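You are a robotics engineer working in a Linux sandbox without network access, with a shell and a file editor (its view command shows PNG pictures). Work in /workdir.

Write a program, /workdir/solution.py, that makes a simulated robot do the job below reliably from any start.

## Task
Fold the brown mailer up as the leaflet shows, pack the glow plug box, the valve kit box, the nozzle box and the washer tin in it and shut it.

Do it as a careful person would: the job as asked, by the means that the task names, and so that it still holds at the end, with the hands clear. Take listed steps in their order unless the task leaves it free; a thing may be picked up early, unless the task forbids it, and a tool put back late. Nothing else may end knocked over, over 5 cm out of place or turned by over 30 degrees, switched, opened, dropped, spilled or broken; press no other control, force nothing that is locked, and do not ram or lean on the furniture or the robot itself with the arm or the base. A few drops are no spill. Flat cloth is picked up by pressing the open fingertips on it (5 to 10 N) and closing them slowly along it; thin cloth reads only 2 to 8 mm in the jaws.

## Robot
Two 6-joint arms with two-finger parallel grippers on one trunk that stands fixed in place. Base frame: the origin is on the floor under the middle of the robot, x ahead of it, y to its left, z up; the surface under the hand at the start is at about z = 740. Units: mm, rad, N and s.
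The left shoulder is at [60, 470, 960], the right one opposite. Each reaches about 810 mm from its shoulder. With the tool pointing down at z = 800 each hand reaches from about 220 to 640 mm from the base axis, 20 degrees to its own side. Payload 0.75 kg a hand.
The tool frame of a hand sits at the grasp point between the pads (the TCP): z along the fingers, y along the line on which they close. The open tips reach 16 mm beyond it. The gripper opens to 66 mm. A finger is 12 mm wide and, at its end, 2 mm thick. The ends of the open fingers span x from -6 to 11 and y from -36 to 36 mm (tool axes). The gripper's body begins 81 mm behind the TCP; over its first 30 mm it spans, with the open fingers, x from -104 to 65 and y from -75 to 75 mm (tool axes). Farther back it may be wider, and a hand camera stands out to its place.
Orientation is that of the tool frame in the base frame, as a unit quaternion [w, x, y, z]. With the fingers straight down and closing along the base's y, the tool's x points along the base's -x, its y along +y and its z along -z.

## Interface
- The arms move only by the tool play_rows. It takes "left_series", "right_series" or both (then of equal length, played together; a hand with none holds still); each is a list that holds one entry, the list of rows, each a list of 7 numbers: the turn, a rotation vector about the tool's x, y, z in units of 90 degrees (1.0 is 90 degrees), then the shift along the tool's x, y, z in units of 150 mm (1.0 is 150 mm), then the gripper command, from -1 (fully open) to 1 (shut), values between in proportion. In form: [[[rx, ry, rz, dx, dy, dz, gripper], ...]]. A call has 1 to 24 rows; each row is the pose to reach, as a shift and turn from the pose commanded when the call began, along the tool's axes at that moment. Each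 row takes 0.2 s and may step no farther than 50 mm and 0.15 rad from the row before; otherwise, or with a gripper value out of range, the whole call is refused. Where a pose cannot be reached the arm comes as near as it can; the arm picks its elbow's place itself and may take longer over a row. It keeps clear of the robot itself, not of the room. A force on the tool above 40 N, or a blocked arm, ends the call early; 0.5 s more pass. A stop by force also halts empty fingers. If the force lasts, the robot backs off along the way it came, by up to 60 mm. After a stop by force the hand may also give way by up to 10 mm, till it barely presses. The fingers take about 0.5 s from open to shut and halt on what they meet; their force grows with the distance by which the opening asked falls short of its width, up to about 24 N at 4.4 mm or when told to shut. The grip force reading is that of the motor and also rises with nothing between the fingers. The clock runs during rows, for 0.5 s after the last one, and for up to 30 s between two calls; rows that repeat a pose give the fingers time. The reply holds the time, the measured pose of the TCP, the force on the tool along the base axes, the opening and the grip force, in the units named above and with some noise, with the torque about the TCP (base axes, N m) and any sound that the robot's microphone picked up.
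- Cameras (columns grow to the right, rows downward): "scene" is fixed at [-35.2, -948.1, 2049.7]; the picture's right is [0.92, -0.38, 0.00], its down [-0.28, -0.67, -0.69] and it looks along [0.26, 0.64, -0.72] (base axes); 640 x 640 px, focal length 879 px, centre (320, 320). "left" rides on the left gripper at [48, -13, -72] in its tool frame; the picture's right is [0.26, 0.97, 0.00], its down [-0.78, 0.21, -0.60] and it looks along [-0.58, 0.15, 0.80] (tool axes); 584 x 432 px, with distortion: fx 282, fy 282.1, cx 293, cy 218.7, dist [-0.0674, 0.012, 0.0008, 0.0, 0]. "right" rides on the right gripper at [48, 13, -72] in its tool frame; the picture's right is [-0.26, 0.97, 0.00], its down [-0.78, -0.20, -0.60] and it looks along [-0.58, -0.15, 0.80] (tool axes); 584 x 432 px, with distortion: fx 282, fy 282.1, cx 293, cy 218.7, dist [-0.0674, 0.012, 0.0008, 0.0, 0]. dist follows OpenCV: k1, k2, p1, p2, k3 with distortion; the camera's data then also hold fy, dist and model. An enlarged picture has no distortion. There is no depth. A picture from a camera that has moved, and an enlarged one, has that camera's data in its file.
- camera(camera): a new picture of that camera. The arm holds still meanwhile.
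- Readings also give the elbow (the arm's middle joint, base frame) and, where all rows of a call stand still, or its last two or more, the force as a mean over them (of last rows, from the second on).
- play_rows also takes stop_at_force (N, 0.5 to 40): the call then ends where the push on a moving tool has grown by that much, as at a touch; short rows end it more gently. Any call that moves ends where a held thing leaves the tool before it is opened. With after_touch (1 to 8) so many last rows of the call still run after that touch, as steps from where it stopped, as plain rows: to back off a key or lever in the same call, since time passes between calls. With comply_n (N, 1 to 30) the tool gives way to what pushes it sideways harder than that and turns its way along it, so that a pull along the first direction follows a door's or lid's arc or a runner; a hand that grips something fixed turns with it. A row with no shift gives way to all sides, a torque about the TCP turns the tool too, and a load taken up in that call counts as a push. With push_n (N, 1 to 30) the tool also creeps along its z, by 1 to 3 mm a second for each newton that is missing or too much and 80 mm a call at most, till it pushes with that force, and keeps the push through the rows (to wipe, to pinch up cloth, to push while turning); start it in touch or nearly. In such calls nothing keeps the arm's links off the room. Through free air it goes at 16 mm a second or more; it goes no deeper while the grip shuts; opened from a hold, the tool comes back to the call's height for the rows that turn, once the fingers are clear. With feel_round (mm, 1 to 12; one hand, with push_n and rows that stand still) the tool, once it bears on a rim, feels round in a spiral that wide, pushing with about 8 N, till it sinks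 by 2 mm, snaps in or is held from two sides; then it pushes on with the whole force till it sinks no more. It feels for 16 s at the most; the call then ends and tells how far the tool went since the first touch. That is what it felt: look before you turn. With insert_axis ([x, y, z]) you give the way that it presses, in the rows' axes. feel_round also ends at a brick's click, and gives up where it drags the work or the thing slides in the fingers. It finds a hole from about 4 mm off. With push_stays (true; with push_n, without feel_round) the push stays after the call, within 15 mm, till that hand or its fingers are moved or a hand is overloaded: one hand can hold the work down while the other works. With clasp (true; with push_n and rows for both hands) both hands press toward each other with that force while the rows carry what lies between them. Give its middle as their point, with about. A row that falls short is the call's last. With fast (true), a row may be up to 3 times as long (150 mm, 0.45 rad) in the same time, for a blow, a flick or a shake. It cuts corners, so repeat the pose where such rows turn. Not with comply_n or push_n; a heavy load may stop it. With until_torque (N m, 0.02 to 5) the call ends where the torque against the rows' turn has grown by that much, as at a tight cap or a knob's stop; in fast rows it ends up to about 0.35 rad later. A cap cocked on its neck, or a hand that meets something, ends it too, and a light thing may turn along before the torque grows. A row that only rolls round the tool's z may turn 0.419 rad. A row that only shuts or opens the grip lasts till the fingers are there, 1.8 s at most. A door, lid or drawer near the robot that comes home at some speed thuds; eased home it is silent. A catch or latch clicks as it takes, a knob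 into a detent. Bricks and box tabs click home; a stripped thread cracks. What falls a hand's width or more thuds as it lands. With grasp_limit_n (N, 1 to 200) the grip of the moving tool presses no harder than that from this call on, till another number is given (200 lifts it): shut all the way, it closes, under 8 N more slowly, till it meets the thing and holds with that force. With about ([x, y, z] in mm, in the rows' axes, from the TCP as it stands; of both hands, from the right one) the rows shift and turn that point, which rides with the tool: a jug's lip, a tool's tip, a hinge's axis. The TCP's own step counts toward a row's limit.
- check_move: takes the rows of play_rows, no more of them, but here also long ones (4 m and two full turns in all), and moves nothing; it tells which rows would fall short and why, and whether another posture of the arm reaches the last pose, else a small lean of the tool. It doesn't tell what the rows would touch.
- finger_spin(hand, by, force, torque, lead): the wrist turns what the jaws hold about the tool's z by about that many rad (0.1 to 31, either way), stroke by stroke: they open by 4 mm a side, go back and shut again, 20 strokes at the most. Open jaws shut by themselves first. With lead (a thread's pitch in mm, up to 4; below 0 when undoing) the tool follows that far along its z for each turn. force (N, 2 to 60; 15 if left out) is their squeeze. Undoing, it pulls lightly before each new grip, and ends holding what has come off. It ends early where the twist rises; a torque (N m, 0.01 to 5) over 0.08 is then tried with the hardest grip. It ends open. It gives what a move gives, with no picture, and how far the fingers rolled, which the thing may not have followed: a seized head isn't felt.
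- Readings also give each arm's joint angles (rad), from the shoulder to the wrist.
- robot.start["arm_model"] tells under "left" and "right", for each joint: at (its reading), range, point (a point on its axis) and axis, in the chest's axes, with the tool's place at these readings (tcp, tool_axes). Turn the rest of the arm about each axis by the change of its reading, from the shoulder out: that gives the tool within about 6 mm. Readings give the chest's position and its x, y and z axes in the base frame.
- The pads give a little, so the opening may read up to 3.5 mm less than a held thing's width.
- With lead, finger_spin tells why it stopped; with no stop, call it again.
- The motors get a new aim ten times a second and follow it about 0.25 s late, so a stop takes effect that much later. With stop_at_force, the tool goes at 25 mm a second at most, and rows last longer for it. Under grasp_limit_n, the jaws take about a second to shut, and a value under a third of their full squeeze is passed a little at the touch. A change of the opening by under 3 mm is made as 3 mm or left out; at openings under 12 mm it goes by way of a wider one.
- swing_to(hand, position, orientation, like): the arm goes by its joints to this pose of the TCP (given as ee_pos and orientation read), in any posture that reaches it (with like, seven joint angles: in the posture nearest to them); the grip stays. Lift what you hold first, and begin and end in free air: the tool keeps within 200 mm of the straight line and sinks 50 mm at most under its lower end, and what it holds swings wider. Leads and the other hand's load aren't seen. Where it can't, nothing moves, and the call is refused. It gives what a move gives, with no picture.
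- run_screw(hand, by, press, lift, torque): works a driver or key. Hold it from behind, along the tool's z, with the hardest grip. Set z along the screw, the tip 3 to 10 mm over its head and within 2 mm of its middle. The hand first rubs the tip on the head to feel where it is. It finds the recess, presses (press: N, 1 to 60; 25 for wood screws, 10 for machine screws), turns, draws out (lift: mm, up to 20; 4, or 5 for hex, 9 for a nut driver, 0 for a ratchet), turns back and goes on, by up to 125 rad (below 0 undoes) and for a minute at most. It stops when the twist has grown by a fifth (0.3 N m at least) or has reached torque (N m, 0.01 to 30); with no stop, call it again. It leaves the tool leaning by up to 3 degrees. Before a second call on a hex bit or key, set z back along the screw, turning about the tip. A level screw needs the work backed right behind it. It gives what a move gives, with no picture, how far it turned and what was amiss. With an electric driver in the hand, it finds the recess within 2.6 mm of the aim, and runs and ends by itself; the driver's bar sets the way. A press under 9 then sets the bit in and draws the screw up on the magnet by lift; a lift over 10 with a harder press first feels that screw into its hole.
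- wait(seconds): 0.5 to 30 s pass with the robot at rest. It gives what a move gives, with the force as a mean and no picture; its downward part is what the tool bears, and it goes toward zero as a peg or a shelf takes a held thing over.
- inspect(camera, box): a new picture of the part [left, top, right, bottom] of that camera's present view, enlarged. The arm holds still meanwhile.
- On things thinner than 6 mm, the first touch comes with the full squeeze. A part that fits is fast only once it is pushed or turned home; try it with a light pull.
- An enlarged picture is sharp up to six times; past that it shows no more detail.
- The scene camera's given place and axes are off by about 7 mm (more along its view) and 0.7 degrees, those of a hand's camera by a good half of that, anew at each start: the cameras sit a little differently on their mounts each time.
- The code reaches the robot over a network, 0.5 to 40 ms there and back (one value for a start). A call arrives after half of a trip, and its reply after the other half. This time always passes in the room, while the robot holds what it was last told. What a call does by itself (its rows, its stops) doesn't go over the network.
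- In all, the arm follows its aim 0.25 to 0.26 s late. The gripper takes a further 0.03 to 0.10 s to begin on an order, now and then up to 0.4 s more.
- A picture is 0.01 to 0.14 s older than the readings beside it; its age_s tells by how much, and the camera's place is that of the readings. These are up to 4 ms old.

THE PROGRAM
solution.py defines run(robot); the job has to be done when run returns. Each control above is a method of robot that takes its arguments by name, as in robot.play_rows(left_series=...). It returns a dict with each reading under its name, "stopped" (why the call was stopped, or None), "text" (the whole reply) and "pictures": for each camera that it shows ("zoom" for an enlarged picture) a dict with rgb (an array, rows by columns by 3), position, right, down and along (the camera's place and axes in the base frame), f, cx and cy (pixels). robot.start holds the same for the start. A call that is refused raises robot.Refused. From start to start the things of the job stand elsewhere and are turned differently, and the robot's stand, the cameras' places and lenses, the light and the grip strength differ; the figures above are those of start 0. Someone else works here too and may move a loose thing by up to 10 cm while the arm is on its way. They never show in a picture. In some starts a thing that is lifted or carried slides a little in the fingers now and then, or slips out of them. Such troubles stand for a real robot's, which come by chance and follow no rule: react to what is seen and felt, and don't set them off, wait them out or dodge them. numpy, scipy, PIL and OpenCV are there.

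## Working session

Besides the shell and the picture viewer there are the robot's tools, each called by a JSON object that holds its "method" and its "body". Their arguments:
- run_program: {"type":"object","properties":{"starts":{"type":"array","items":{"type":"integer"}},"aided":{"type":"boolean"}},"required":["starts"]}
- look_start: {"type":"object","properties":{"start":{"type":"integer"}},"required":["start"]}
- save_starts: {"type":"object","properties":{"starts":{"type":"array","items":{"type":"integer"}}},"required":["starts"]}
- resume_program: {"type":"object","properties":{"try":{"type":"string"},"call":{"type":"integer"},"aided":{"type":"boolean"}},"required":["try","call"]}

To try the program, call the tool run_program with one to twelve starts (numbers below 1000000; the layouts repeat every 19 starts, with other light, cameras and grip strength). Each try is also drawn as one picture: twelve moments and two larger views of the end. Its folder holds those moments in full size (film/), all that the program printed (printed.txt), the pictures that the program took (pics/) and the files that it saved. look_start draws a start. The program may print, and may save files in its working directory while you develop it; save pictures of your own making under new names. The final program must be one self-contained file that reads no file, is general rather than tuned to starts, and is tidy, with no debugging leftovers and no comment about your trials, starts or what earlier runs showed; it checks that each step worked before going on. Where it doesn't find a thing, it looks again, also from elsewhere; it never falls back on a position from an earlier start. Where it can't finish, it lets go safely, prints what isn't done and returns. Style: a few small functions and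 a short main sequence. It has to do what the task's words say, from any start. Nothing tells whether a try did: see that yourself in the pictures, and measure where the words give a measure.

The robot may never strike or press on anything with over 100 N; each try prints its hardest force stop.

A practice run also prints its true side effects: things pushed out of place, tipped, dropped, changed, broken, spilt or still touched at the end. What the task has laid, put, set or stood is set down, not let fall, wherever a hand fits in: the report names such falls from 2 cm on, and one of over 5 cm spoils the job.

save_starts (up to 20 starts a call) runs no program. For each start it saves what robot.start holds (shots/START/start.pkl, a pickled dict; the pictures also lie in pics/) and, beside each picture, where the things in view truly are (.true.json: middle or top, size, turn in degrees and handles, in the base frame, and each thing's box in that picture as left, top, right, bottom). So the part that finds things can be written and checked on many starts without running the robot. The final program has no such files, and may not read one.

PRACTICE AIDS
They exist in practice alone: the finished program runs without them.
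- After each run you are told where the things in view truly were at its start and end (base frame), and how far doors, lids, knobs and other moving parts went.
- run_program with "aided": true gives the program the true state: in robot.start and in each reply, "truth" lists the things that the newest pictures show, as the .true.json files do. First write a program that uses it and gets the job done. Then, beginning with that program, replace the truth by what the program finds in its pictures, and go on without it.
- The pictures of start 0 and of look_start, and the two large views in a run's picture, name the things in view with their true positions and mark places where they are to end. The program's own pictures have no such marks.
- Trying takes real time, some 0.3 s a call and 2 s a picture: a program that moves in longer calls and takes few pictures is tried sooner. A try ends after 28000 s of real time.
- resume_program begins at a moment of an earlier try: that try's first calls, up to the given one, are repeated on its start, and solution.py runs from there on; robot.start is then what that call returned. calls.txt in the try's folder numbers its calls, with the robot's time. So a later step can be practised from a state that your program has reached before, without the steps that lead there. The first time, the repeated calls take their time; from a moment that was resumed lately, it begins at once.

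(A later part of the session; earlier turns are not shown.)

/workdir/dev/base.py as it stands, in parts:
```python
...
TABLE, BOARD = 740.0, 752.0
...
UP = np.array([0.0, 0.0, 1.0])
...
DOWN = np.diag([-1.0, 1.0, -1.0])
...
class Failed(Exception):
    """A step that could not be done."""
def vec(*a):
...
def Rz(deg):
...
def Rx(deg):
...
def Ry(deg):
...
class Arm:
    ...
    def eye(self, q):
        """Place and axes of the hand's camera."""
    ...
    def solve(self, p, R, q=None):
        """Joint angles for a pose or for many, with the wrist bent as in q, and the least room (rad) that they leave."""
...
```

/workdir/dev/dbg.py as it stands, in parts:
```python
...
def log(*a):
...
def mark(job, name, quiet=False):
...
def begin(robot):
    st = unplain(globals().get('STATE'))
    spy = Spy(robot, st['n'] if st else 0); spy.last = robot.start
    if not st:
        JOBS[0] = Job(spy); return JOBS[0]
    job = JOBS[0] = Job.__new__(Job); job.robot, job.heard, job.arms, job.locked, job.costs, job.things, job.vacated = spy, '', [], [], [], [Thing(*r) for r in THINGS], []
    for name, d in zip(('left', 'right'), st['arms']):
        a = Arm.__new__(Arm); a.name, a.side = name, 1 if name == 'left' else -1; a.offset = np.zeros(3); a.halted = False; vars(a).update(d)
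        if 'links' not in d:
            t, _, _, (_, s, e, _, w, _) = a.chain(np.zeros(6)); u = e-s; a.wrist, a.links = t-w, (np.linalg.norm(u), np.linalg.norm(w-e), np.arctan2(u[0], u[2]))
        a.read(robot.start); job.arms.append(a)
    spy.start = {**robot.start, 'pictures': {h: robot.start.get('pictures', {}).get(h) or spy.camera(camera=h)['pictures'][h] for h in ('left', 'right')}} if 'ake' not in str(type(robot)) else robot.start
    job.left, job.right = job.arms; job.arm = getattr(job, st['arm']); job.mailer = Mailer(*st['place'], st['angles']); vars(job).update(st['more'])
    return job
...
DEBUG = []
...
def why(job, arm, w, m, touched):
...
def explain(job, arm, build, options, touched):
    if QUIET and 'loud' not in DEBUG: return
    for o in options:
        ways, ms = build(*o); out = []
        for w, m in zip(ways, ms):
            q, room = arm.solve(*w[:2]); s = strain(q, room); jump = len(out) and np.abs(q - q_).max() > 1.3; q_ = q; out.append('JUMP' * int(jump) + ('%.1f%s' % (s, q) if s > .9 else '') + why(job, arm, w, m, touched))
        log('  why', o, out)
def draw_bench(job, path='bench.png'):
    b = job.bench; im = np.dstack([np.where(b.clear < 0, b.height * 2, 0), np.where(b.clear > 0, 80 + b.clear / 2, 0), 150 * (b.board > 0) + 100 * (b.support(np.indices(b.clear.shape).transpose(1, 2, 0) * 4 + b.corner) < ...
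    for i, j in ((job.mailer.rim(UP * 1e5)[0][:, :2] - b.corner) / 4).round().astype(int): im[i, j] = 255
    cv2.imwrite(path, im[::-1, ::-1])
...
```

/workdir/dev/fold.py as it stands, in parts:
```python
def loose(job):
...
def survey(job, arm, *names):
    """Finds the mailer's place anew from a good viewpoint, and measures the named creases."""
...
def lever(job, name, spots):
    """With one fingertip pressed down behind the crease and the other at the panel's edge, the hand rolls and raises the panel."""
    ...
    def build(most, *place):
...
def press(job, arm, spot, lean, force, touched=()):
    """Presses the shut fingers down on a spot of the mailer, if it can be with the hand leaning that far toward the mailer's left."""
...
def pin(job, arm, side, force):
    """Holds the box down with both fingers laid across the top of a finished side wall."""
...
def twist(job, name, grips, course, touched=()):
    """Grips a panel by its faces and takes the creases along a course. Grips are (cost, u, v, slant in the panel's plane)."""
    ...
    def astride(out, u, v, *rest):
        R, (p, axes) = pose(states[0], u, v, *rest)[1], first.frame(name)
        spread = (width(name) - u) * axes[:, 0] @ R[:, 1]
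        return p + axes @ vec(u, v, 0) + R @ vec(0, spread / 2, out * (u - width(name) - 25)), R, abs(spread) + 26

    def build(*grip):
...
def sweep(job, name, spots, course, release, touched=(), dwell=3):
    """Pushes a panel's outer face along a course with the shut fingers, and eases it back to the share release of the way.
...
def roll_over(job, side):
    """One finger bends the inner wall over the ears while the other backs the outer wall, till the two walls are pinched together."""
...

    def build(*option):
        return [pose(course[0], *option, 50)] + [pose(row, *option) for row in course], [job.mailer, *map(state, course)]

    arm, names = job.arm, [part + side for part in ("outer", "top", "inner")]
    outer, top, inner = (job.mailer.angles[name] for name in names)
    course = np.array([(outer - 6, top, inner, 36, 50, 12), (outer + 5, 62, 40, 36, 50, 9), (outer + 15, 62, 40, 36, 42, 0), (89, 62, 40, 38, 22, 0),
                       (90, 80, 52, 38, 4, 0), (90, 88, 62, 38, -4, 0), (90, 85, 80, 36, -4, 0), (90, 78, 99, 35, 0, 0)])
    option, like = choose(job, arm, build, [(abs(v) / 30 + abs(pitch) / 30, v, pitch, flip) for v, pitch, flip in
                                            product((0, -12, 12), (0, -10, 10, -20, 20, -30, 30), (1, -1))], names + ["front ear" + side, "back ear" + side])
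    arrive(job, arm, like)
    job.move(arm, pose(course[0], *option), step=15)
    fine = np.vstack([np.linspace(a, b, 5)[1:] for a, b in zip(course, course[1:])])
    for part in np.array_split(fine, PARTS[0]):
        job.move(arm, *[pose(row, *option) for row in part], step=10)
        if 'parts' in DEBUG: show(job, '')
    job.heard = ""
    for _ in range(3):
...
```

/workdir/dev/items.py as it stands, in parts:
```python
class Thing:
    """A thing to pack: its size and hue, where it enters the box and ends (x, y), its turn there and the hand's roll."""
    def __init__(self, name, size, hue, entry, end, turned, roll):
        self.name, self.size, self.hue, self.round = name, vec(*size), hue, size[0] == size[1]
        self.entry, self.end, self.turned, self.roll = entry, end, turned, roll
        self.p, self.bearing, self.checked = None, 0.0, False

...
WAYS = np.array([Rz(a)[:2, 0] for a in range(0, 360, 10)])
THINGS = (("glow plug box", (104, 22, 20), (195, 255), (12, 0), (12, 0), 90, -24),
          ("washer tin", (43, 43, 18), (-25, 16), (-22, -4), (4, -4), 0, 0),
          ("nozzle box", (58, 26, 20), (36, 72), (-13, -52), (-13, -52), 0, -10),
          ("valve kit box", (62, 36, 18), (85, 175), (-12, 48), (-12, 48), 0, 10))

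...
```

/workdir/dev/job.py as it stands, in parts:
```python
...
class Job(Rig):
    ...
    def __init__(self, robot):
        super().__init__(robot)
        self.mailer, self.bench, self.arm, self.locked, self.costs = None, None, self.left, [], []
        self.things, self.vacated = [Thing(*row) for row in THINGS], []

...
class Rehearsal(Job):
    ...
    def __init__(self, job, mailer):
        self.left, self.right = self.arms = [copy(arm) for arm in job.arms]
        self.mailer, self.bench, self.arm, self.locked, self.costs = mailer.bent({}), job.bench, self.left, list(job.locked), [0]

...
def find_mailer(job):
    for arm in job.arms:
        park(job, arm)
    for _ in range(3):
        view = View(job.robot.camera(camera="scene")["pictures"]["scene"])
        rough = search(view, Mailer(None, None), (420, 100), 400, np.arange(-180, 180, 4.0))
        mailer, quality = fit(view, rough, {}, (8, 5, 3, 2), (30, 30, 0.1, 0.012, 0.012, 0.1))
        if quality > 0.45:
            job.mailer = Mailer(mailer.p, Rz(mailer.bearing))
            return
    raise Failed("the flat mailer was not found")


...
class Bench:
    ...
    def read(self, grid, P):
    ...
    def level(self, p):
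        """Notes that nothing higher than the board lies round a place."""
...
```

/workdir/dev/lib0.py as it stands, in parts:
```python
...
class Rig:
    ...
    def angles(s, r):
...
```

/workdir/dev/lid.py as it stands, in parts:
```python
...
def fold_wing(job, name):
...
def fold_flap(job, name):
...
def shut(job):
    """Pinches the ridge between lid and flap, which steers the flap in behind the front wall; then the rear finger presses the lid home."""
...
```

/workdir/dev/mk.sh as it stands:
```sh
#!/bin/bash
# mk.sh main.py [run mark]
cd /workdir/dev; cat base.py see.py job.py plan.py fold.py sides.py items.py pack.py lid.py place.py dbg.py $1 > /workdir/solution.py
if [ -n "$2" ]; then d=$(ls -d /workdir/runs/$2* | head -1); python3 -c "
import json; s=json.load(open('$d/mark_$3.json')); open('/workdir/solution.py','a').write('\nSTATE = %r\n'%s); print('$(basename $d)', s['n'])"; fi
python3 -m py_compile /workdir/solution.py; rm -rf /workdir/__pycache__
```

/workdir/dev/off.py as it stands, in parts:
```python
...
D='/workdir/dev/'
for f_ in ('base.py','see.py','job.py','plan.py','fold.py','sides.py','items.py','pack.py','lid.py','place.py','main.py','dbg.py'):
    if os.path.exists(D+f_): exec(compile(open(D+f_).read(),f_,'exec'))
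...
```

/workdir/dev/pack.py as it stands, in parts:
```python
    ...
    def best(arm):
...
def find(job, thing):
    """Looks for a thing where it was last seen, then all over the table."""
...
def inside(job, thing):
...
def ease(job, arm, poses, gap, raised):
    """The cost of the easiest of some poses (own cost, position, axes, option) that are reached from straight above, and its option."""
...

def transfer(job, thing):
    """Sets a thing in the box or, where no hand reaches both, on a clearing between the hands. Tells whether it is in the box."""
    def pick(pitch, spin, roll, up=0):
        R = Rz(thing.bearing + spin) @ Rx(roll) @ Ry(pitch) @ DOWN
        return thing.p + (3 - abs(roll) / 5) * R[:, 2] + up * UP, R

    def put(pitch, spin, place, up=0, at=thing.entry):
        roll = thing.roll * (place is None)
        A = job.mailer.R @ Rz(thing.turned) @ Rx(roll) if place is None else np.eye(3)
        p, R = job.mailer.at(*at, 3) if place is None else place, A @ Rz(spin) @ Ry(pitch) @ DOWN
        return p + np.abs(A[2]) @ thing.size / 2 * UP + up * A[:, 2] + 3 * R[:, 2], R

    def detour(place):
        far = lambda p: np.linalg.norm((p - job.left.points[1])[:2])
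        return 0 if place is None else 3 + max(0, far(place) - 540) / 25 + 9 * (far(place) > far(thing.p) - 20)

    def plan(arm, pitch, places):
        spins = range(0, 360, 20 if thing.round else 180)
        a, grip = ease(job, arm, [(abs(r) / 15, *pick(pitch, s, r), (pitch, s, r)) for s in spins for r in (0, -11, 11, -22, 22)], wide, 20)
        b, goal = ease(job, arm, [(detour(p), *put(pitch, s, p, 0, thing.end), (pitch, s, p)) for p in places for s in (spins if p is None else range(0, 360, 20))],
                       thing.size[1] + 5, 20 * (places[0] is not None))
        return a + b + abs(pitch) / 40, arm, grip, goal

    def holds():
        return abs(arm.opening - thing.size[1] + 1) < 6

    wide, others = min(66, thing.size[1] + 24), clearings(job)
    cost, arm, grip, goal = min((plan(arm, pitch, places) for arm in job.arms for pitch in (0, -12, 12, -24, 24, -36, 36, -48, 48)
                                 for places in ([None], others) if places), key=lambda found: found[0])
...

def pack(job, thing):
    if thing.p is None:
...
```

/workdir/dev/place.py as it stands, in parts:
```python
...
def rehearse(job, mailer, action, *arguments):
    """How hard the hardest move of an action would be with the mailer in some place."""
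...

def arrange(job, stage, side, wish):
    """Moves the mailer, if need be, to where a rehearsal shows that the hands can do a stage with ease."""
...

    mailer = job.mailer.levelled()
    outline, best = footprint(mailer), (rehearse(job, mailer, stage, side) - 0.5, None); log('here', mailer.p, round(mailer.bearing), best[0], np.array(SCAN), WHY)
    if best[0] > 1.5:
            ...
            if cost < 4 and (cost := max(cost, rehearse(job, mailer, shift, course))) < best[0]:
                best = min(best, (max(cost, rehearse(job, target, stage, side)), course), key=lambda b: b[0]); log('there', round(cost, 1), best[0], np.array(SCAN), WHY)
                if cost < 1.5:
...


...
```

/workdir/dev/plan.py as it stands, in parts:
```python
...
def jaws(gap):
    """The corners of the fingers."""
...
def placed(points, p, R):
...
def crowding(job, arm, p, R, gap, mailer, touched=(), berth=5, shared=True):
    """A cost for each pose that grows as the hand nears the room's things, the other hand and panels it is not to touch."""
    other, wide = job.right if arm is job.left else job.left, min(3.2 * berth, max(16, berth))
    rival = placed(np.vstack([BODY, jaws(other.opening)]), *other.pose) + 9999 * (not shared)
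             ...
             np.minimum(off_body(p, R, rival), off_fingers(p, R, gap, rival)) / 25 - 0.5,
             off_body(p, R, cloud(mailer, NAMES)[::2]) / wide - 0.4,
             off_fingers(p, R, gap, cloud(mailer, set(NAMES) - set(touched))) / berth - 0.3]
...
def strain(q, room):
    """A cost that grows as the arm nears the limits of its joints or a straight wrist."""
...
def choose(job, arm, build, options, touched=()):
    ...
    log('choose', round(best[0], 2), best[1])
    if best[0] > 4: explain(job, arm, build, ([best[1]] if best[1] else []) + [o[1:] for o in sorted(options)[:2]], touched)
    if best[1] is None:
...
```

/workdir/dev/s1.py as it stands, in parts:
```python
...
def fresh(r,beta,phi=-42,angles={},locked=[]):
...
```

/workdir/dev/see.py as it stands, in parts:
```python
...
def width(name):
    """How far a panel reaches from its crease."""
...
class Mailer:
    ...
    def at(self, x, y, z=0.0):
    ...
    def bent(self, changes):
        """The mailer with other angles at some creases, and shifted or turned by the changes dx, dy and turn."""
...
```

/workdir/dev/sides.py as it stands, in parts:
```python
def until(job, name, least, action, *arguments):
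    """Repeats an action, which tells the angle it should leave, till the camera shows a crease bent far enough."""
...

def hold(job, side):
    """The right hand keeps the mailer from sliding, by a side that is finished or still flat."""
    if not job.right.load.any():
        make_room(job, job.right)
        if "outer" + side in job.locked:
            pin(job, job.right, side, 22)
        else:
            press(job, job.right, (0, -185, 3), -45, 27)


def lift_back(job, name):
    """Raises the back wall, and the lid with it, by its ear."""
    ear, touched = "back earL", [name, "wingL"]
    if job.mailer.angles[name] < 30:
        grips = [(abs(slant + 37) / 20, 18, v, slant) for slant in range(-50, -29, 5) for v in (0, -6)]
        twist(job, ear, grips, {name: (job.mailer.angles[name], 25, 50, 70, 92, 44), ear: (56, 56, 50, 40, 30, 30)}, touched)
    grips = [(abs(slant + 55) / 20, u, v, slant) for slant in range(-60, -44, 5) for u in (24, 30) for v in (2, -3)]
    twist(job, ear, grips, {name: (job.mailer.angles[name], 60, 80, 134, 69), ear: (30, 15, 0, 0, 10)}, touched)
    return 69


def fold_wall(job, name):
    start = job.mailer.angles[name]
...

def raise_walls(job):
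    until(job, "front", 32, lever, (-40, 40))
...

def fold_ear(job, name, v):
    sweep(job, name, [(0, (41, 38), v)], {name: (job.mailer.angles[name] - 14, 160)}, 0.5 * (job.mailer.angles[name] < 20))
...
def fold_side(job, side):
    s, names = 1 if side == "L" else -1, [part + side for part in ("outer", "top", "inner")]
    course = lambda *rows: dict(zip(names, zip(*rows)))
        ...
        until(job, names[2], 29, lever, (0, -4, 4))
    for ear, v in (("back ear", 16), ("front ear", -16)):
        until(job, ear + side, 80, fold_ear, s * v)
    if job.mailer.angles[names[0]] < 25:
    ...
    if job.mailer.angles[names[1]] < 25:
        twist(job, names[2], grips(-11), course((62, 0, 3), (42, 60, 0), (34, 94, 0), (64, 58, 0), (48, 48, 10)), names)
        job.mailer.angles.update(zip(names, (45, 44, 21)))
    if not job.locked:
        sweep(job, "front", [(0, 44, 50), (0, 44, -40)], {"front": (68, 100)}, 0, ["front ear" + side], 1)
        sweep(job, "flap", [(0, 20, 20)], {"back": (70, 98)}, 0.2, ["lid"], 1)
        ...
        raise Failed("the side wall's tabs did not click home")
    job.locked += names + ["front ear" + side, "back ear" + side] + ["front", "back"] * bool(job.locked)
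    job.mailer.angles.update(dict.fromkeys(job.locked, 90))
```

```bash
cd /workdir/dev; cat > s2.py <<'E'
exec(open('/workdir/dev/s1.py').read().split('CASES=')[0])
def cell(a):
    k,r,b=a; _,f,ang,lock=STEPS[k]; job=fresh(r,b,angles=ang,locked=lock); c=rehearse(job,job.mailer,f); return '%d'%min(c,9) if c<99 else '-'
def scan(steps,rs=(300,360,420,480,540),bs=range(-60,106,15)):
    global STEPS; STEPS=steps; print('beta',bs,rs)
    with Pool(2) as P:
        for k,s in enumerate(steps):
            o=P.map(cell,[(k,r,b) for r in rs for b in bs],2); n=len(bs); print('%-9s'%s[0],' '.join(''.join(o[i*n:i*n+n]) for i in range(len(rs))),flush=True)
E
cat > s3.py <<'E'
exec(open('/workdir/dev/s2.py').read())
e='back earL'; t=['back','wingL']
scan([('lev front',lambda j:lever(j,'front',(-40,40)),{},[]),
('lev ear',lambda j:lever(j,e,(7,)),{},[]),
('lev earR',lambda j:lever(j,'back earR',(-7,)),{},[]),
('lev flap',lambda j:lever(j,'flap',(0,-30,30)),{},[]),
('lev wingL',lambda j:lever(j,'wingL',(0,)),{},[]),
('lev inner',lambda j:lever(j,'innerL',(0,)),dict(front=84,back=84),[]),
('tw1',lambda j:twist(j,e,[(abs(s+37)/20,18,v,s) for s in range(-50,-29,5) for v in (0,-6)],{'back':(0,25,50,70,92,44),e:(56,56,50,40,30,30)},t),{e:36,'front':36},[]),
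('tw2',lambda j:lift_back(j,'back'),{e:30,'front':36,'back':44},[]),
('sw back',lambda j:fold_wall(j,'back'),{e:10,'front':36,'back':69},[]),
('sw back44',lambda j:fold_wall(j,'back'),{e:20,'front':36,'back':44},[]),
('sw front',lambda j:fold_wall(j,'front'),{'front':36,'back':84},[]),
('sw front0',lambda j:fold_wall(j,'front'),{'front':36},[]),
])
DEBUG.append('loud'); j=fresh(420,45,angles={e:36,'front':36}); rehearse(j,j.mailer,lift_back,'back')
E
time python3 s3.py | cut -c1-260
```

```text
beta range(-60, 106, 15) (300, 360, 420, 480, 540)
lev front 00005-----10 000002---000 000000000000 000010000000 0112-2110000
lev ear   00000000005- 00000000000- 000000000000 --1101111000 ----12222211
lev earR  ----00000012 ---100000112 --1000000122 1111011----- 22221-------
lev flap  001121100000 01-----10000 0-------0000 ---------000 ----------00
lev wingL 100000000002 000000000000 3-2111111000 --------2210 -----------1
lev inner ------------ ------------ ------------ -------3355- -------22223
tw1       ----3333---- ------333--- -------333-- ------------ ------------
tw2       --55211----- ----5111---- -----4111--- ------11114- -------31333
sw back   000000000000 -11100000000 232110000000 ---311000000 ----32100000
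sw back44 111100000000 221110000000 ---321100000 -----2110000 ------210000
sw front  0001---31000 000000000000 000000000000 000000000000 000000000000
sw front0 0001---31000 000000000000 000000000000 000000000000 000000000000
choose 3.56 [18, 0, -30, 1]
gripped 2
choose 1.44 [30, -3, -50, 1]
gripped 2
real	3m7.266s
user	5m10.492s
sys	0m50.113s
```

```bash
cd /workdir/dev; cat > s4.py <<'E'
exec(open('/workdir/dev/s2.py').read())
e='back earL'; t=['back','wingL']
DEBUG.append('loud')
src=open('plan.py').read().replace('if best[0] > 4: explain','if best[0] > 1: explain'); exec(src)
j=fresh(420,45,angles={e:36,'front':36}); rehearse(j,j.mailer,lift_back,'back')
j=fresh(420,10,angles={e:36,'front':36}); rehearse(j,j.mailer,lift_back,'back')
j=fresh(420,10,angles={'back':84,'front':84}); rehearse(j,j.mailer,lever,'innerL',(0,))
j=fresh(420,190,angles={'back':84,'front':84}); rehearse(j,j.mailer,lever,'innerR',(0,))
print(j.left.limits)
E
python3 s4.py | cut -c1-330
```

```text
choose 3.56 [18, 0, -30, 1]
  why [18, 0, -30, 1] ['', 'floor=2.6', '', '', '', '', '99.0[ 0.1  0.6  2.4  2.2  1.  -3.1]', '', '']
  why (18, -6, -35, -1) ['', 'floor=3.0', '', '', '', '', 'room=4.6', 'wingL=0.6', 'wingL=0.6']
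  why (18, -6, -35, 1) ['', 'floor=3.0', '', '', '', '', '99.0[ 0.1  0.5  2.5  2.2  0.9 -3. ]', '', '']
gripped 2
choose 1.44 [30, -3, -50, 1]
  why [30, -3, -50, 1] ['', 'flap=0.4', 'flap=0.4', '', '', '99.0[ 0.1  0.4  2.3  1.6  0.7 -3. ]', 'JUMProom=1.0', '', 'JUMP', '']
  why (24, -3, -55, -1) ['', 'wingL=10.4', 'wingL=10.4', 'wingL=12.8', 'wingL=16.0', 'wingL=16.0', 'wingL=16.0', 'wingL=16.0', 'wingL=16.0', 'wingL=16.0']
  why (24, -3, -55, 1) ['', 'flap=5.6', 'flap=5.6', 'flap=5.0', 'flap=4.9', 'flap=4.9', 'JUMPflap=4.9', '99.0[0.2 0.4 2.4 1.9 0.5 3. ]flap=4.9', 'JUMPflap=4.9', 'flap=4.9']
gripped 2
choose 6 None
  why (18, -6, -35, -1) ['99.0[0.3 1.4 0.2 0.4 2.3 2.9]', '99.0[0.3 1.5 0.2 0.4 2.2 2.9]floor=3.0', '99.0[0.4 1.5 0.2 0.4 2.2 2.9]', '', '', '', 'room=4.6', 'wingL=0.6', 'wingL=0.6']
  why (18, -6, -35, 1) ['99.0[ 0.3  1.4  0.2  0.4  2.3 -0.3]', '99.0[ 0.3  1.5  0.2  0.4  2.2 -0.3]floor=3.0', '99.0[ 0.4  1.5  0.2  0.4  2.2 -0.3]', '', '', '', '', '', '']
choose 6 None
  why (50, 0, -90, 0) ['', '', 'wingL=16.0', 'lid=16.0']
  why (50, 0, 90, 0) ['', '', 'JUMPwingL=6.5', 'wingL=7.5']
choose 2.58 [44, 0, -90, 8]
  why [44, 0, -90, 8] ['', '', 'wingR=1.3', 'wingR=1.5']
  why (50, 0, -90, 0) ['', '', 'wingR=6.2', 'wingR=7.5']
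  why (50, 0, 90, 0) ['', '', 'JUMPwingR=16.0', 'lid=16.0']
lifter [-0.   0.5  3.6]
lifter [-0.  -2.4  0.3]
[[-3.1  3.1]
 [-1.8  1.2]
 [ 0.   3.1]
 [-3.1  3.1]
 [-1.8  2.2]
 [-3.1  3.1]]
```

```bash
cd /workdir/dev; python3 - <<'E'
def sub(f,a,b):
    s=open(f).read(); assert a in s,(f,a); open(f,'w').write(s.replace(a,b))
sub('fold.py','''        return p + axes @ vec(u, v, 0) + R @ vec(0, spread / 2, out * (u - width(name) - 25)), R, abs(spread) + 26
''','''        p, gap = p + axes @ vec(u, v, 0) + R @ vec(0, spread / 2, out * (u - width(name) - 25)), abs(spread) + 26
        return p + max(0, TABLE + 1 - placed(jaws(gap), p, R)[:, 2].min()) * UP, R, gap
''')
E
cat > s3.py <<'E'
exec(open('/workdir/dev/s2.py').read())
e='back earL'; t=['back','wingL']; W=dict(front=84,back=84)
grips = lambda u: [(abs(slant) / 40 + abs(v) / 40, u, v, slant) for slant in (0, -12, 12, -24, 24, -36, 36) for v in (0, -15, 15)]
def side(S,lock):
    s=1 if S=='L' else -1; names=[p+S for p in ('outer','top','inner')]; course=lambda *rows: dict(zip(names, zip(*rows))); E={**W,'back ear'+S:88,'front ear'+S:88}
    return [('lev inner',lambda j:lever(j,'inner'+S,(0,)),W if lock else dict(front=84),lock),
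    ('ear b',lambda j:fold_ear(j,'back ear'+S,16*s),{**W,names[2]:35},lock),
    ('ear f',lambda j:fold_ear(j,'front ear'+S,-16*s),{**W,names[2]:35,'back ear'+S:88},lock),
    ('twA',lambda j:twist(j,names[2],grips(37),course((2,6,62),(45,6,50),(92,3,28),(46,2,36))),{**E,names[2]:35},lock),
    ('twB',lambda j:twist(j,names[2],grips(-11),course((62,0,3),(42,60,0),(34,94,0),(64,58,0),(48,48,10)),names),{**E,**dict(zip(names,(46,2,36)))},lock),
    ('roll',lambda j:roll_over(j,S),{**E,**dict(zip(names,(45,44,21)))},lock)]+[
    ('nudge f',lambda j:sweep(j,"front",[(0,44,50)],{"front":(68,100)},0,["front earL"],1),{**E,**dict(zip(names,(45,44,21)))},lock),
    ('nudge b',lambda j:sweep(j,"flap",[(0,20,20)],{"back":(70,98)},0.2,["lid"],1),{**E,**dict(zip(names,(45,44,21)))},lock)]*(not lock)
scan([('tw1',lambda j:twist(j,e,[(abs(s+37)/30,18,v,s) for s in range(-55,-19,5) for v in (0,-6)],{'back':(0,25,50,70,92,44),e:(56,56,50,40,30,30)},t),{e:36,'front':84,'innerL':35},[])]+side('L',[]))
scan(side('R',LL)+[('wingR',lambda j:fold_wing(j,'wingR'),{},LL+RR)],bs=range(120,286,15))
scan([('wingL',lambda j:fold_wing(j,'wingL'),{},LL+RR),('flap',lambda j:fold_flap(j,'flap'),dict(wingR=95,wingL=95),LL+RR),('shut',lambda j:shut(j),dict(wingR=95,wingL=95,flap=34),LL+RR)],bs=range(-15,151,15))
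E
time python3 s3.py | cut -c1-260
```

```text
beta range(-60, 106, 15) (300, 360, 420, 480, 540)
tw1       -----444---- ------544--- -------44--- ------------ ------------
lev inner 100000003--- 111100000--- -321111000-- --521111000- ---522200000
ear b     110001113--- 1111000-2-33 21111111---2 3221111----1 -322111-----
ear f     00000001---- 0000000013-- 000000001122 11000000-111 31100000---0
twA       11---------- 11--1------- -1--11-1---- ---1112-12-- ---1111-113-
twB       ------------ ------------ ------------ ----------55 --------5555
roll      1111--3----- --10---4---- --11-3--5--- ---1-33-2--- -----13--13-
nudge f   000022000000 000000000000 000000000000 000000000000 000000000000
nudge b   000000000000 000000000000 000000000000 000000000000 001111100000
beta range(120, 286, 15) (300, 360, 420, 480, 540)
lev inner 322222225--- 322222222--- --32222222-- ----3222223- -----3333222
ear b     000000013--- 1000000012-- 111000001122 332110000112 ----31100111
ear f     000000000113 000000000011 111000000001 2221100000-- ----110000--
twA       000000000--- --00000001-- ---0000000-- ----0000000- -----0011101
twB       555555555--- --55555555-- ---5555555-- ----5555555- -----5555555
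roll      --1100001--- ---1000001-- ----100000-- -----100001- -----1100001
wingR     311000012--- -311100121-- --33111111-1 -----33111-1 --------33--
beta range(-15, 151, 15) (300, 360, 420, 480, 540)
wingL     --11-----211 --1011--1211 --10011-0111 ---1011-0113 ---101--4455
flap      011000000011 000000000011 00000000001- 11100000011- ----000011--
shut      023322210000 000222000000 1-1100000000 ---1-0000001 ------00011-
real	6m17.891s
user	10m32.190s
sys	1m32.113s
```

```bash
cd /workdir/dev; python3 - <<'E'
s=open('dbg.py').read()
i=s.index('    for o in options:\n        ways, ms'); j=s.index('def draw_bench')
s=s[:i]+'''    for o, bend in product(options, (1, -1)):
        ways, ms = build(*o); out = []
        for w, m in zip(ways, ms):
            q, room = arm.solve(*w[:2], np.full(6, bend)); s = strain(q, room); jump = len(out) and np.abs(q - q_).max() > 1.3; q_ = q; out.append('JUMP' * int(jump) + ('%s' % q[2:] if s > .9 or 'q' in DEBUG else '') + why(job, arm, w, m, touched) * (bend > 0))
        log('  why', o, bend, '|'.join(out))
'''+s[j:]
open('dbg.py','w').write(s)
E
cat > s4.py <<'E'
exec(open('/workdir/dev/s3.py').read().split("scan([('tw1'")[0])
DEBUG.append('loud')
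src=open('plan.py').read().replace('if best[0] > 4: explain','if best[0] > 1: explain').replace('+ [o[1:] for o in sorted(options)[:2]]','or [o[1:] for o in sorted(options)[:2]]'); exec(src)
j=fresh(420,45,angles={e:36,'front':84,'innerL':35}); rehearse(j,j.mailer,lift_back,'back')
def one(S,k,r,b):
    n,f,ang,lock=side(S,LL*(S=='R'))[k]; print(n,S,r,b); j=fresh(r,b,angles=ang,locked=lock); rehearse(j,j.mailer,f)
one('R',4,420,195); DEBUG.append('q'); one('L',4,420,10); one('L',3,420,-15); one('L',3,420,30); one('L',5,420,0);one('L',5,420,15); one('L',5,420,30)
E
python3 s4.py | sed -E 's/ +/ /g' | cut -c1-330
```

```text
choose 4.44 [18, -6, -40, 1]
 why [18, -6, -40, 1] 1 |room=1.3|room=1.0||||innerL=3.5||
 why [18, -6, -40, 1] -1 [ 0.8 -2.6 -1.9 3. ]||||||||
gripped 2
choose 3.95 [30, -3, -55, 1]
 why [30, -3, -55, 1] 1 |flap=3.1|flap=3.1|flap=2.7|flap=2.5|flap=2.5|JUMPinnerL=3.7|flap=2.5|JUMPflap=2.6|flap=2.6
 why [30, -3, -55, 1] -1 |||||||||
gripped 2
twB R 420 195
choose 5.16 [-11, 15, -12, 1]
 why [-11, 15, -12, 1] 1 |wingR=1.2|innerR=1.9|wingR=2.0|wingR=2.5|wingR=2.8|wingR=3.1|lid=4.5|lid=3.1|lid=2.8|wingR=2.6
 why [-11, 15, -12, 1] -1 ||||JUMP[ 1.7 3.1 -1.1 3.1]|JUMP[ 1.7 2.9 -1.1 -3. ]|||||
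gripped 2
twB L 420 10
choose 6 None
 why (-11, 0, 0, -1) 1 [1.5 0.4 1.4 2.6]|[1.7 0.5 1. 2.5]wingL=2.8|[1.7 0.5 1. 2.5]wingL=3.7|[1.8 0.3 0.9 2.7]wingL=4.0|[1.8 0. 0.8 3. ]wingL=4.2|JUMP[ 1.8 -0.3 0.8 -3. ]wingL=4.9|[ 1.8 -0.6 0.9 -2.7]lid=5.4|[ 1.8 -0.8 1. -2.4]lid=6.3|[ 1.8 -0.7 1. -2.5]lid=5.5|[ 1.8 -0.7 1. -2.5]lid=5.0|[ 1.8 -0.4 0.8 -2.9]lid=4.6
 why (-11, 0, 0, -1) -1 [ 1.5 -2.7 -1.4 -0.6]|[ 1.7 -2.7 -1. -0.6]|[ 1.7 -2.7 -1. -0.6]|[ 1.8 -2.9 -0.9 -0.4]|[ 1.8 -3.1 -0.8 -0.1]|JUMP[ 1.8 2.9 -0.8 0.2]|[ 1.8 2.6 -0.9 0.5]|[ 1.8 2.3 -1. 0.7]|[ 1.8 2.4 -1. 0.6]|[ 1.8 2.5 -1. 0.6]|[ 1.8 2.8 -0.8 0.3]
 why (-11, 0, 0, 1) 1 [ 1.5 0.4 1.4 -0.6]|[ 1.7 0.5 1.1 -0.6]|[ 1.7 0.5 1.1 -0.6]innerL=0.4|[ 1.8 0.3 0.9 -0.4]wingL=0.5|[ 1.8 0. 0.8 -0.1]wingL=4.9|[ 1.8 -0.3 0.8 0.1]wingL=11.9|[ 1.8 -0.6 0.9 0.5]wingL=16.0|[ 1.8 -0.8 1. 0.7]lid=16.0|[ 1.8 -0.7 1. 0.6]lid=16.0|[ 1.8 -0.7 1. 0.6]lid=16.0|[ 1.8 -0.4 0.9 0.2]wingL=15.2
 why (-11, 0, 0, 1) -1 [ 1.5 -2.7 -1.4 2.6]|[ 1.7 -2.7 -1.1 2.5]|[ 1.7 -2.7 -1.1 2.5]|[ 1.8 -2.9 -0.9 2.7]|[ 1.8 -3.1 -0.8 3. ]|JUMP[ 1.8 2.9 -0.8 -3. ]|[ 1.8 2.6 -0.9 -2.7]|[ 1.8 2.3 -1. -2.4]|[ 1.8 2.4 -1. -2.5]|[ 1.8 2.5 -1. -2.6]|[ 1.8 2.8 -0.9 -2.9]
twA L 420 -15
choose 6 None
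 why (37, 0, 0, -1) 1 [0.9 0.2 1.6 2.3]|[1.1 0.3 1.4 2.3]|[1.2 0.3 1.4 2.3]|[1.4 0.1 1.1 2.5]wingL=1.0|[ 1.6 -0.2 0.9 2.8]lid=2.7|[ 1.8 -0.5 0.9 3.1]lid=2.6|JUMP[ 1.8 -0.7 0.9 -2.8]lid=2.9|JUMP[ 1.7 -0.3 0.9 2.9]flap=2.1|[1.4 0.1 1.2 2.5]
 why (37, 0, 0, -1) -1 [ 0.9 -2.9 -1.6 -0.8]|[ 1.1 -2.9 -1.4 -0.8]|[ 1.2 -2.9 -1.4 -0.8]|[ 1.4 -3.1 -1.1 -0.6]|JUMP[ 1.6 2.9 -0.9 -0.3]|[ 1.8 2.7 -0.9 -0. ]|[ 1.8 2.4 -0.9 0.3]|[ 1.7 2.9 -0.9 -0.2]|JUMP[ 1.4 -3. -1.2 -0.6]
 why (37, 0, 0, 1) 1 [ 0.9 0.2 1.6 -0.8]|[ 1. 0.3 1.4 -0.8]|[ 1.1 0.3 1.4 -0.8]|[ 1.4 0.1 1.1 -0.6]|[ 1.6 -0.2 0.9 -0.3]flap=3.2|[ 1.7 -0.5 0.9 -0. ]flap=16.0|[ 1.8 -0.7 0.9 0.3]flap=16.0|[ 1.7 -0.3 1. -0.2]flap=14.7|[ 1.4 0.1 1.2 -0.6]
 why (37, 0, 0, 1) -1 [ 0.9 -2.9 -1.6 2.3]|[ 1. -2.9 -1.4 2.3]|[ 1.1 -2.9 -1.4 2.3]|[ 1.4 -3.1 -1.1 2.5]|JUMP[ 1.6 2.9 -0.9 2.8]|[ 1.7 2.7 -0.9 3.1]|JUMP[ 1.8 2.4 -0.9 -2.8]|JUMP[ 1.7 2.9 -1. 2.9]|JUMP[ 1.4 -3. -1.2 2.5]
twA L 420 30
choose 6 None
 why (37, 0, 0, -1) 1 [2. 0.4 0.9 2.7]|[2. 0.5 0.8 2.6]|[2.1 0.5 0.8 2.7]|JUMP[ 2. 0.1 0.8 -3.1]wingL=1.0|[ 1.9 -0.2 1. -2.7]lid=2.7|[ 1.8 -0.4 1.1 -2.5]lid=2.6|[ 1.7 -0.5 1.3 -2.3]lid=2.9|[ 1.9 -0.3 1. -2.6]flap=2.1|[ 2. 0.1 0.9 -3.1]
 why (37, 0, 0, -1) -1 [ 2. -2.7 -0.9 -0.5]|[ 2. -2.6 -0.8 -0.5]|[ 2.1 -2.6 -0.8 -0.5]|[ 2. -3. -0.8 0. ]|JUMP[ 1.9 2.9 -1. 0.5]|[ 1.8 2.8 -1.1 0.7]|[ 1.7 2.7 -1.3 0.8]|[ 1.9 2.9 -1. 0.5]|JUMP[ 2. -3. -0.9 0. ]
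 why (37, 0, 0, 1) 1 [ 2. 0.4 0.9 -0.5]|[ 2. 0.5 0.8 -0.5]|[ 2. 0.5 0.8 -0.5]|[2. 0.1 0.8 0. ]|[ 1.9 -0.2 1. 0.5]flap=3.2|[ 1.8 -0.4 1.1 0.7]flap=16.0|[ 1.7 -0.5 1.3 0.8]flap=16.0|[ 1.9 -0.3 1. 0.5]flap=14.7|[2. 0.1 0.9 0. ]
 why (37, 0, 0, 1) -1 [ 2. -2.7 -0.9 2.7]|[ 2. -2.6 -0.8 2.6]|[ 2. -2.6 -0.8 2.7]|JUMP[ 2. -3. -0.8 -3.1]|JUMP[ 1.9 2.9 -1. -2.7]|[ 1.8 2.8 -1.1 -2.5]|[ 1.7 2.7 -1.3 -2.3]|[ 1.9 2.9 -1. -2.6]|JUMP[ 2. -3. -0.9 -3.1]
roll L 420 0
choose 1.33 [0, -20, 1]
 why [0, -20, 1] 1 [1.6 0.9 1.4 2.1]|[1.6 0.9 1.3 2.1]|[1.7 1. 1.2 2. ]|[1.8 0.9 1.1 2. ]|[2. 0.8 0.7 2.1]|[2.1 0.4 0.4 2.5]|[2.1 0. 0.3 2.9]|[2.1 0. 0.3 2.9]|[2.1 0.3 0.3 2.6]
 why [0, -20, 1] -1 [ 1.6 -2.3 -1.4 -1. ]|[ 1.6 -2.2 -1.3 -1.1]|[ 1.7 -2.2 -1.2 -1.1]|[ 1.8 -2.2 -1.1 -1.1]|[ 2. -2.3 -0.7 -1. ]|[ 2.1 -2.7 -0.4 -0.6]|[ 2.1 -3.1 -0.3 -0.2]|[ 2.1 -3.1 -0.3 -0.2]|[ 2.1 -2.9 -0.3 -0.5]
roll L 420 15
choose 4.0 [12, -20, -1]
 why [12, -20, -1] 1 [ 2. 1. 1.2 -1.1]|[ 2. 1.1 1.1 -1.2]|[ 2.1 1.2 1. -1.2]|[ 2.1 1.2 0.9 -1.2]|[ 2.2 1. 0.5 -0.9]|[ 2.2 0.2 0.3 -0.1]flap=1.8|[ 2.2 -0.4 0.3 0.5]lid=2.0|[ 2.2 -0.4 0.3 0.5]flap=2.3|[ 2.2 -0.1 0.2 0.1]lid=2.0
 why [12, -20, -1] -1 [ 2. -2.1 -1.2 2. ]|[ 2. -2. -1.1 2. ]|[ 2.1 -1.9 -1. 1.9]|[ 2.1 -2. -0.9 2. ]|[ 2.2 -2.1 -0.5 2.2]|[ 2.2 -3. -0.3 3. ]|JUMP[ 2.2 2.7 -0.3 -2.6]|[ 2.2 2.7 -0.3 -2.6]|[ 2.2 3. -0.2 -3. ]
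roll L 420 30
choose 6 None
 why (0, 0, -1) 1 [ 1.9 0.8 1.3 -0.9]|[ 2. 0.9 1.2 -0.9]|[ 2. 1. 1.1 -0.9]|[ 2. 0.9 1. -0.8]|[ 2. 0.6 0.7 -0.3]wingL=4.9|[2. 0.1 0.7 0.2]flap=16.0|[ 1.9 -0.1 0.8 0.4]lid=16.0|[ 1.9 -0.1 0.8 0.4]lid=16.0|[ 2. -0. 0.7 0.3]lid=16.0
 why (0, 0, -1) -1 [ 1.9 -2.3 -1.3 2.3]|[ 2. -2.2 -1.2 2.2]|[ 2. -2.1 -1.1 2.2]|[ 2. -2.2 -1. 2.4]|[ 2. -2.6 -0.7 2.9]|JUMP[ 2. -3. -0.7 -2.9]|JUMP[ 1.9 3. -0.8 -2.7]|[ 1.9 3. -0.8 -2.7]|[ 2. 3.1 -0.7 -2.8]
 why (0, 0, 1) 1 [1.9 0.8 1.3 2.3]|[2. 0.9 1.1 2.2]|[2. 1. 1.1 2.2]|[2.1 0.9 1. 2.3]wingL=3.1|[2. 0.6 0.7 2.9]wingL=4.5|JUMP[ 2. 0.1 0.7 -2.9]lid=4.6|[ 1.9 -0.1 0.8 -2.7]lid=5.0|[ 1.9 -0.1 0.8 -2.7]lid=5.0|[ 2. -0. 0.7 -2.8]lid=5.0
 why (0, 0, 1) -1 [ 1.9 -2.3 -1.3 -0.9]|[ 2. -2.2 -1.1 -0.9]|[ 2. -2.1 -1.1 -0.9]|[ 2.1 -2.2 -1. -0.8]|[ 2. -2.6 -0.7 -0.3]|[ 2. -3. -0.7 0.2]|JUMP[ 1.9 3. -0.8 0.4]|[ 1.9 3. -0.8 0.4]|[ 2. 3.1 -0.7 0.3]
```

```bash
cd /workdir/dev; python3 - <<'E'
def sub(f,a,b):
    s=open(f).read(); assert a in s,(f,a); open(f,'w').write(s.replace(a,b))
sub('plan.py','min(3.2 * berth, max(16, berth))','min(3.2 * berth, max(15, berth))')
sub('plan.py','/ wide - 0.4,','/ wide - 0.15,')
sub('sides.py','[(abs(slant) / 40 + abs(v) / 40, u, v, slant) for slant in (0, -12, 12, -24, 24, -36, 36) for v in (0, -15, 15)]','[(abs(slant) / 50 + v / 100, u, s * v, s * slant) for slant in range(-16, 41, 8) for v in (8, 20, 32)]')
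sub('s3.py','grips = lambda u: [(abs(slant) / 40 + abs(v) / 40, u, v, slant) for slant in (0, -12, 12, -24, 24, -36, 36) for v in (0, -15, 15)]\ndef side(S,lock):\n','def side(S,lock):\n    grips = lambda u: [(abs(slant) / 50 + v / 100, u, s * v, s * slant) for slant in range(-16, 41, 8) for v in (8, 20, 32)]\n')
sub('fold.py','''[(abs(v) / 30 + abs(pitch) / 30, v, pitch, flip) for v, pitch, flip in
                                            product((0, -12, 12), (0, -10, 10, -20, 20, -30, 30), (1, -1))]''','''[(abs(v) / 60 + abs(pitch) / 40, v, pitch, flip) for v, pitch, flip in
                                            product(range(-30, 31, 15), range(-30, 31, 6), (1, -1))]''')
E
cat > s5.py <<'E'
exec(open('/workdir/dev/s3.py').read().split("scan([('tw1'")[0])
scan([('tw1',lambda j:twist(j,e,[(abs(s+37)/30,18,v,s) for s in range(-55,-19,5) for v in (0,-6)],{'back':(0,25,50,70,92,44),e:(56,56,50,40,30,30)},t),{e:36,'front':84},[])],rs=(330,360,390,420,450),bs=range(10,81,10))
scan(side('L',[])[3:6],rs=(360,400,440,480,520),bs=range(-30,61,10))
E
time python3 s5.py | cut -c1-260
```

```text
beta range(10, 81, 10) (330, 360, 390, 420, 450)
tw1       10000--- 4100015- -3100013 --20000- --4210--
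beta range(-30, 61, 10) (360, 400, 440, 480, 520)
twA       11111112-- 110001122- 1100001124 -100001111 -110000111
twB       ---------- ---------- ---------- ---------- ----------
roll      100-222-45 100-222215 -10-222212 -11-112222 --1-1122-5
real	1m13.178s
user	2m21.100s
sys	0m0.229s
```

```bash
cd /workdir/dev; sed -i '/^j=fresh(420,45/d; $d' s4.py; echo "one('L',4,440,10); print(WHY); one('R',4,420,195); print(WHY)" >> s4.py; python3 s4.py | sed -E 's/ +/ /g' | cut -c1-330
```

```text
twB L 440 10
choose 6 None
 why (-11, 8, 0, -1) 1 |||||JUMP[ 1.8 -0.3 0.8 -3. ]wingL=0.5|lid=0.7|front earL/f=4.8|lid=0.7|lid=0.6|wingL=0.5
 why (-11, 8, 0, -1) -1 ||||[ 1.8 -3.1 -0.9 -0.1]|JUMP|||||
 why (-11, 8, 0, 1) 1 ||||wingL=2.8|wingL=9.0|wingL=16.0|lid=16.0|lid=16.0|lid=16.0|wingL=12.1
 why (-11, 8, 0, 1) -1 ||||[ 1.7 -3.1 -0.9 3. ]|JUMP[ 1.8 2.9 -0.9 -3. ]|||||
[Failed('the left hand has no way to get there'), 1]
twB R 420 195
choose 3.66 [-11, -20, 8, 1]
 why [-11, -20, 8, 1] 1 ||innerR=1.0|innerR=1.0|innerR=1.0|innerR=1.0|innerR=1.0|front earR/f=3.2|innerR=1.2|innerR=1.0|innerR=1.0
 why [-11, -20, 8, 1] -1 ||||[ 1.9 -3.1 -0.7 3.1]|JUMP|||||
gripped 2
[Failed('the left hand has no way to get there'), 1]
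```

```bash
cd /workdir/dev; sed -i "s/(48,48,10)),names)/(48,48,10)),names+list(E))/" s3.py; cat > s5.py <<'E'
exec(open('/workdir/dev/s3.py').read().split("scan([('tw1'")[0])
scan(side('L',[])[4:5],rs=(360,400,440,480,520),bs=range(-30,61,10))
scan(side('R',LL)[0:5:4],rs=(360,400,440,480,520),bs=range(150,241,10))
E
time python3 s5.py | cut -c1-260
```

```text
beta range(-30, 61, 10) (360, 400, 440, 480, 520)
twB       122222---- 1222222--- 1222222-25 2222222-22 2----22212
beta range(150, 241, 10) (360, 400, 440, 480, 520)
lev inner 1111111111 1111111111 4211111111 --21111111 ---4211111
twB       0000000000 2000000000 -200000000 --20000000 ---2000000
real	0m26.706s
user	0m51.018s
sys	0m0.155s
```

```bash
cd /workdir/dev; python3 - <<'E'
def sub(f,a,b):
    s=open(f).read(); assert a in s,(f,a); open(f,'w').write(s.replace(a,b))
def cut(f,a,b,new=''):
    s=open(f).read(); i=s.index(a); j=s.index(b,i) if b else len(s); open(f,'w').write(s[:i]+new+s[j:])
cut('sides.py','def hold(job','def fold_wall','''def hold(job, side):
    """The right hand keeps the mailer from sliding, by a side that is finished or still flat."""
    if job.held != side:
        stand_back(job)
        if "outer" + side in job.locked:
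            pin(job, job.right, side, 22)
        else:
            press(job, job.right, (0, -185, 3), -45, 27)
        job.held = side


def lift_back(job, name):
    """Raises the back wall, and the lid with it, by its ear."""
    job.mailer.angles["back earL"] < 24 and until(job, "back earL", 31, lever, (7,))
    hold(job, "R")
    grips = [(abs(slant + 37) / 30, 18, v, slant) for slant in range(-55, -19, 5) for v in (0, -6)]
    twist(job, "back earL", grips, {name: (job.mailer.angles[name], 25, 50, 70, 95, 46), "back earL": (56, 56, 50, 40, 30, 30)}, [name, "wingL"])
    return 45


'''.replace('job.mailer.angles["back earL"] < 24 and ',''))
cut('sides.py','def raise_walls','def fold_ear','''def raise_front(job):
    until(job, "front", 32, lever, (-40, 40))
    hold(job, "R")
    until(job, "front", 82, fold_wall)


def raise_back(job):
    until(job, "back", 38, lift_back)
    until(job, "innerL", 29, lever, (0, -4, 4))
    hold(job, "R")
    until(job, "back", 81, fold_wall)


''')
sub('sides.py','(48, 48, 10)), names)','(48, 48, 10)), names + ears)')
sub('sides.py','''    s, names = 1 if side == "L" else -1, [part + side for part in ("outer", "top", "inner")]''','''    s, names, ears = 1 if side == "L" else -1, [part + side for part in ("outer", "top", "inner")], ["back ear" + side, "front ear" + side]''')
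sub('sides.py','''    for ear, v in (("back ear", 16), ("front ear", -16)):
        until(job, ear + side, 80, fold_ear, s * v)''','''    for ear, v in zip(ears, (16, -16)):
        until(job, ear, 80, fold_ear, s * v)''')
sub('sides.py','names + ["front ear" + side, "back ear" + side] + ["front"','names + ears + ["front"')
sub('sides.py','0, ["front ear" + side], 1)','0, ears, 1)')
sub('job.py','self.things, self.vacated = [Thing(*row) for row in THINGS], []','self.things, self.vacated, self.held = [Thing(*row) for row in THINGS], [], None')
sub('job.py','''        self.left, self.right = self.arms = [copy(arm) for arm in job.arms]
        self.mailer, self.bench, self.arm, self.locked, self.costs = mailer.bent({}), job.bench, self.left, list(job.locked), [0]''','''        vars(self).update(vars(job), arms=[copy(arm) for arm in job.arms], mailer=mailer.bent({}), locked=list(job.locked), costs=[0])
        self.arm, self.left, self.right = self.arms[0], *self.arms''')
sub('dbg.py',"job.things, job.vacated = spy, '', [], [], [], [Thing(*r) for r in THINGS], []","job.things, job.vacated, job.held = spy, '', [], [], [], [Thing(*r) for r in THINGS], [], None")
sub('place.py','''    for arm in job.arms:
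        with suppress(Failed):
            if arm.load''','''    job.held = None
    for arm in job.arms:
        with suppress(Failed):
            if arm.load''')
sub('place.py','def arrange(job, stage, side, wish):','def arrange(job, stage, wish):')
sub('place.py','rehearse(job, mailer, stage, side)','rehearse(job, mailer, *stage)')
sub('place.py','rehearse(job, target, stage, side)','rehearse(job, target, *stage)')
cut('pack.py','    def put(pitch, spin, place','    def detour','''    def put(pitch, spin, place, up=0, at=thing.entry):
        return setting(job, thing, pitch, spin, place, up, at)

''')
sub('pack.py','def transfer(job, thing):','''def setting(job, thing, pitch, spin, place, up, at):
    """The hand's pose that holds a thing over a place or, without one, over a spot in the box."""
    A = job.mailer.R @ Rz(thing.turned) @ Rx(thing.roll) if place is None else np.eye(3)
    p, R = job.mailer.at(*at, 3) if place is None else place, A @ Rz(spin) @ Ry(pitch) @ DOWN
    return p + np.abs(A[2]) @ thing.size / 2 * UP + up * A[:, 2] + 3 * R[:, 2], R


def transfer(job, thing):''')
sub('pack.py','for pitch in (0, -12, 12, -24, 24, -36, 36, -48, 48)','for pitch in PITCHES')
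sub('pack.py','''        spins = range(0, 360, 20 if thing.round else 180)
''','''        spins = thing.spins
''')
sub('items.py','self.entry, self.end, self.turned, self.roll = entry, end, turned, roll','self.entry, self.end, self.turned, self.roll, self.spins = entry, end, turned, roll, range(0, 360, 20 if self.round else 180)')
sub('items.py','THINGS = (','PITCHES = range(-48, 49, 12)\nTHINGS = (')
sub('items.py','(-13, -52), (-13, -52)','(-13, -52), (-3, -49)')
sub('items.py','(-12, 48), (-12, 48)','(-13, 48), (-4, 45)')
cut('pack.py','def pack(job, thing):',None,'''def stow(job, thing):
    if thing.p is None:
        find(job, thing)
    for _ in range(7):
        job.bench.level(thing.p)
        if inside(job, thing) or transfer(job, thing):
            return job.things.remove(thing)
    raise Failed(f"the {thing.name} could not be put in the box")


def pack(job):
    stand_back(job)
    for thing in job.things[:]:
        poses = [(abs(pitch) / 40, *setting(job, thing, pitch, spin, None, 0, thing.end), None) for pitch in PITCHES for spin in thing.spins]
        job.costs.append(ease(job, job.left, poses, thing.size[1] + 5, 0)[0])
        if job.real:
            stow(job, thing)
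''')
open('main.py','w').write('''

STAGES = (("fold up the front wall", (raise_front,), ((50,), 410, -185)),
          ("fold up the back wall", (raise_back,), ((50,), 390, -185)),
          ("fold the left side", (fold_side, "L"), ((20,), 430, -185)),
          ("fold the left wing", (wing, "L"), ((30,), 420, -185)),
          ("fold the right side", (fold_side, "R"), ((200,), 400, 82)),
          ("fold the right wing", (wing, "R"), ((205,), 390, 82)),
          ("pack the things", (pack,), ((60,), 420, 0)),
          ("shut the lid", (shut,), ((60,), 420, 0)))


def attempt(job, stage, wish):
    """Does a stage. After a mishap it looks at the mailer anew and goes on from what it sees."""
    for tries_left in (2, 1, 0):
        try:
            arrange(job, stage, wish)
            return stage[0](job, *stage[1:])
        except Failed as why:
            log('FAILED', why)
            if not tries_left:
                raise
        stand_back(job)
        survey(job, job.arm, *loose(job))


def finish(job, first=0, last=99):
    for k, (task, stage, wish) in list(enumerate(STAGES))[first:last]:
        try:
            attempt(job, stage, wish); mark(job, 's%d' % (k + 1))
        except Failed as why:
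            print(f"Not done: {', '.join(task for task, *_ in STAGES[k:])}. The reason: {why}.")
            break
    stand_back(job)
''')
sub('mk.sh','place.py','place.py main.py')
E
cat > s5.py <<'E'
exec(open('/workdir/dev/s2.py').read())
stand_back=lambda j:None
WW=dict(wingR=95,wingL=95)
scan([('pack',lambda j:pack(j),WW,LL+RR),('flap',lambda j:fold_flap(j,'flap'),WW,LL+RR),('shut',lambda j:shut(j),dict(flap=34,**WW),LL+RR)],rs=(330,380,430,480),bs=range(-30,330,15))
E
time python3 s5.py
```

```text
beta range(-30, 330, 15) (330, 380, 430, 480)
pack      199966662211000000000001 199932220000000000000001 129910000000000000000000 119900000001111111000000
flap      0000000000011---11000000 000000000001-----1000000 000000000001-----1000000 011100000011-----1100000
shut      000222220000000000000000 001012100000000000000000 11-110000000000000000000 1---1-0000001---1000000-
real	0m15.323s
user	0m29.186s
sys	0m0.298s
```

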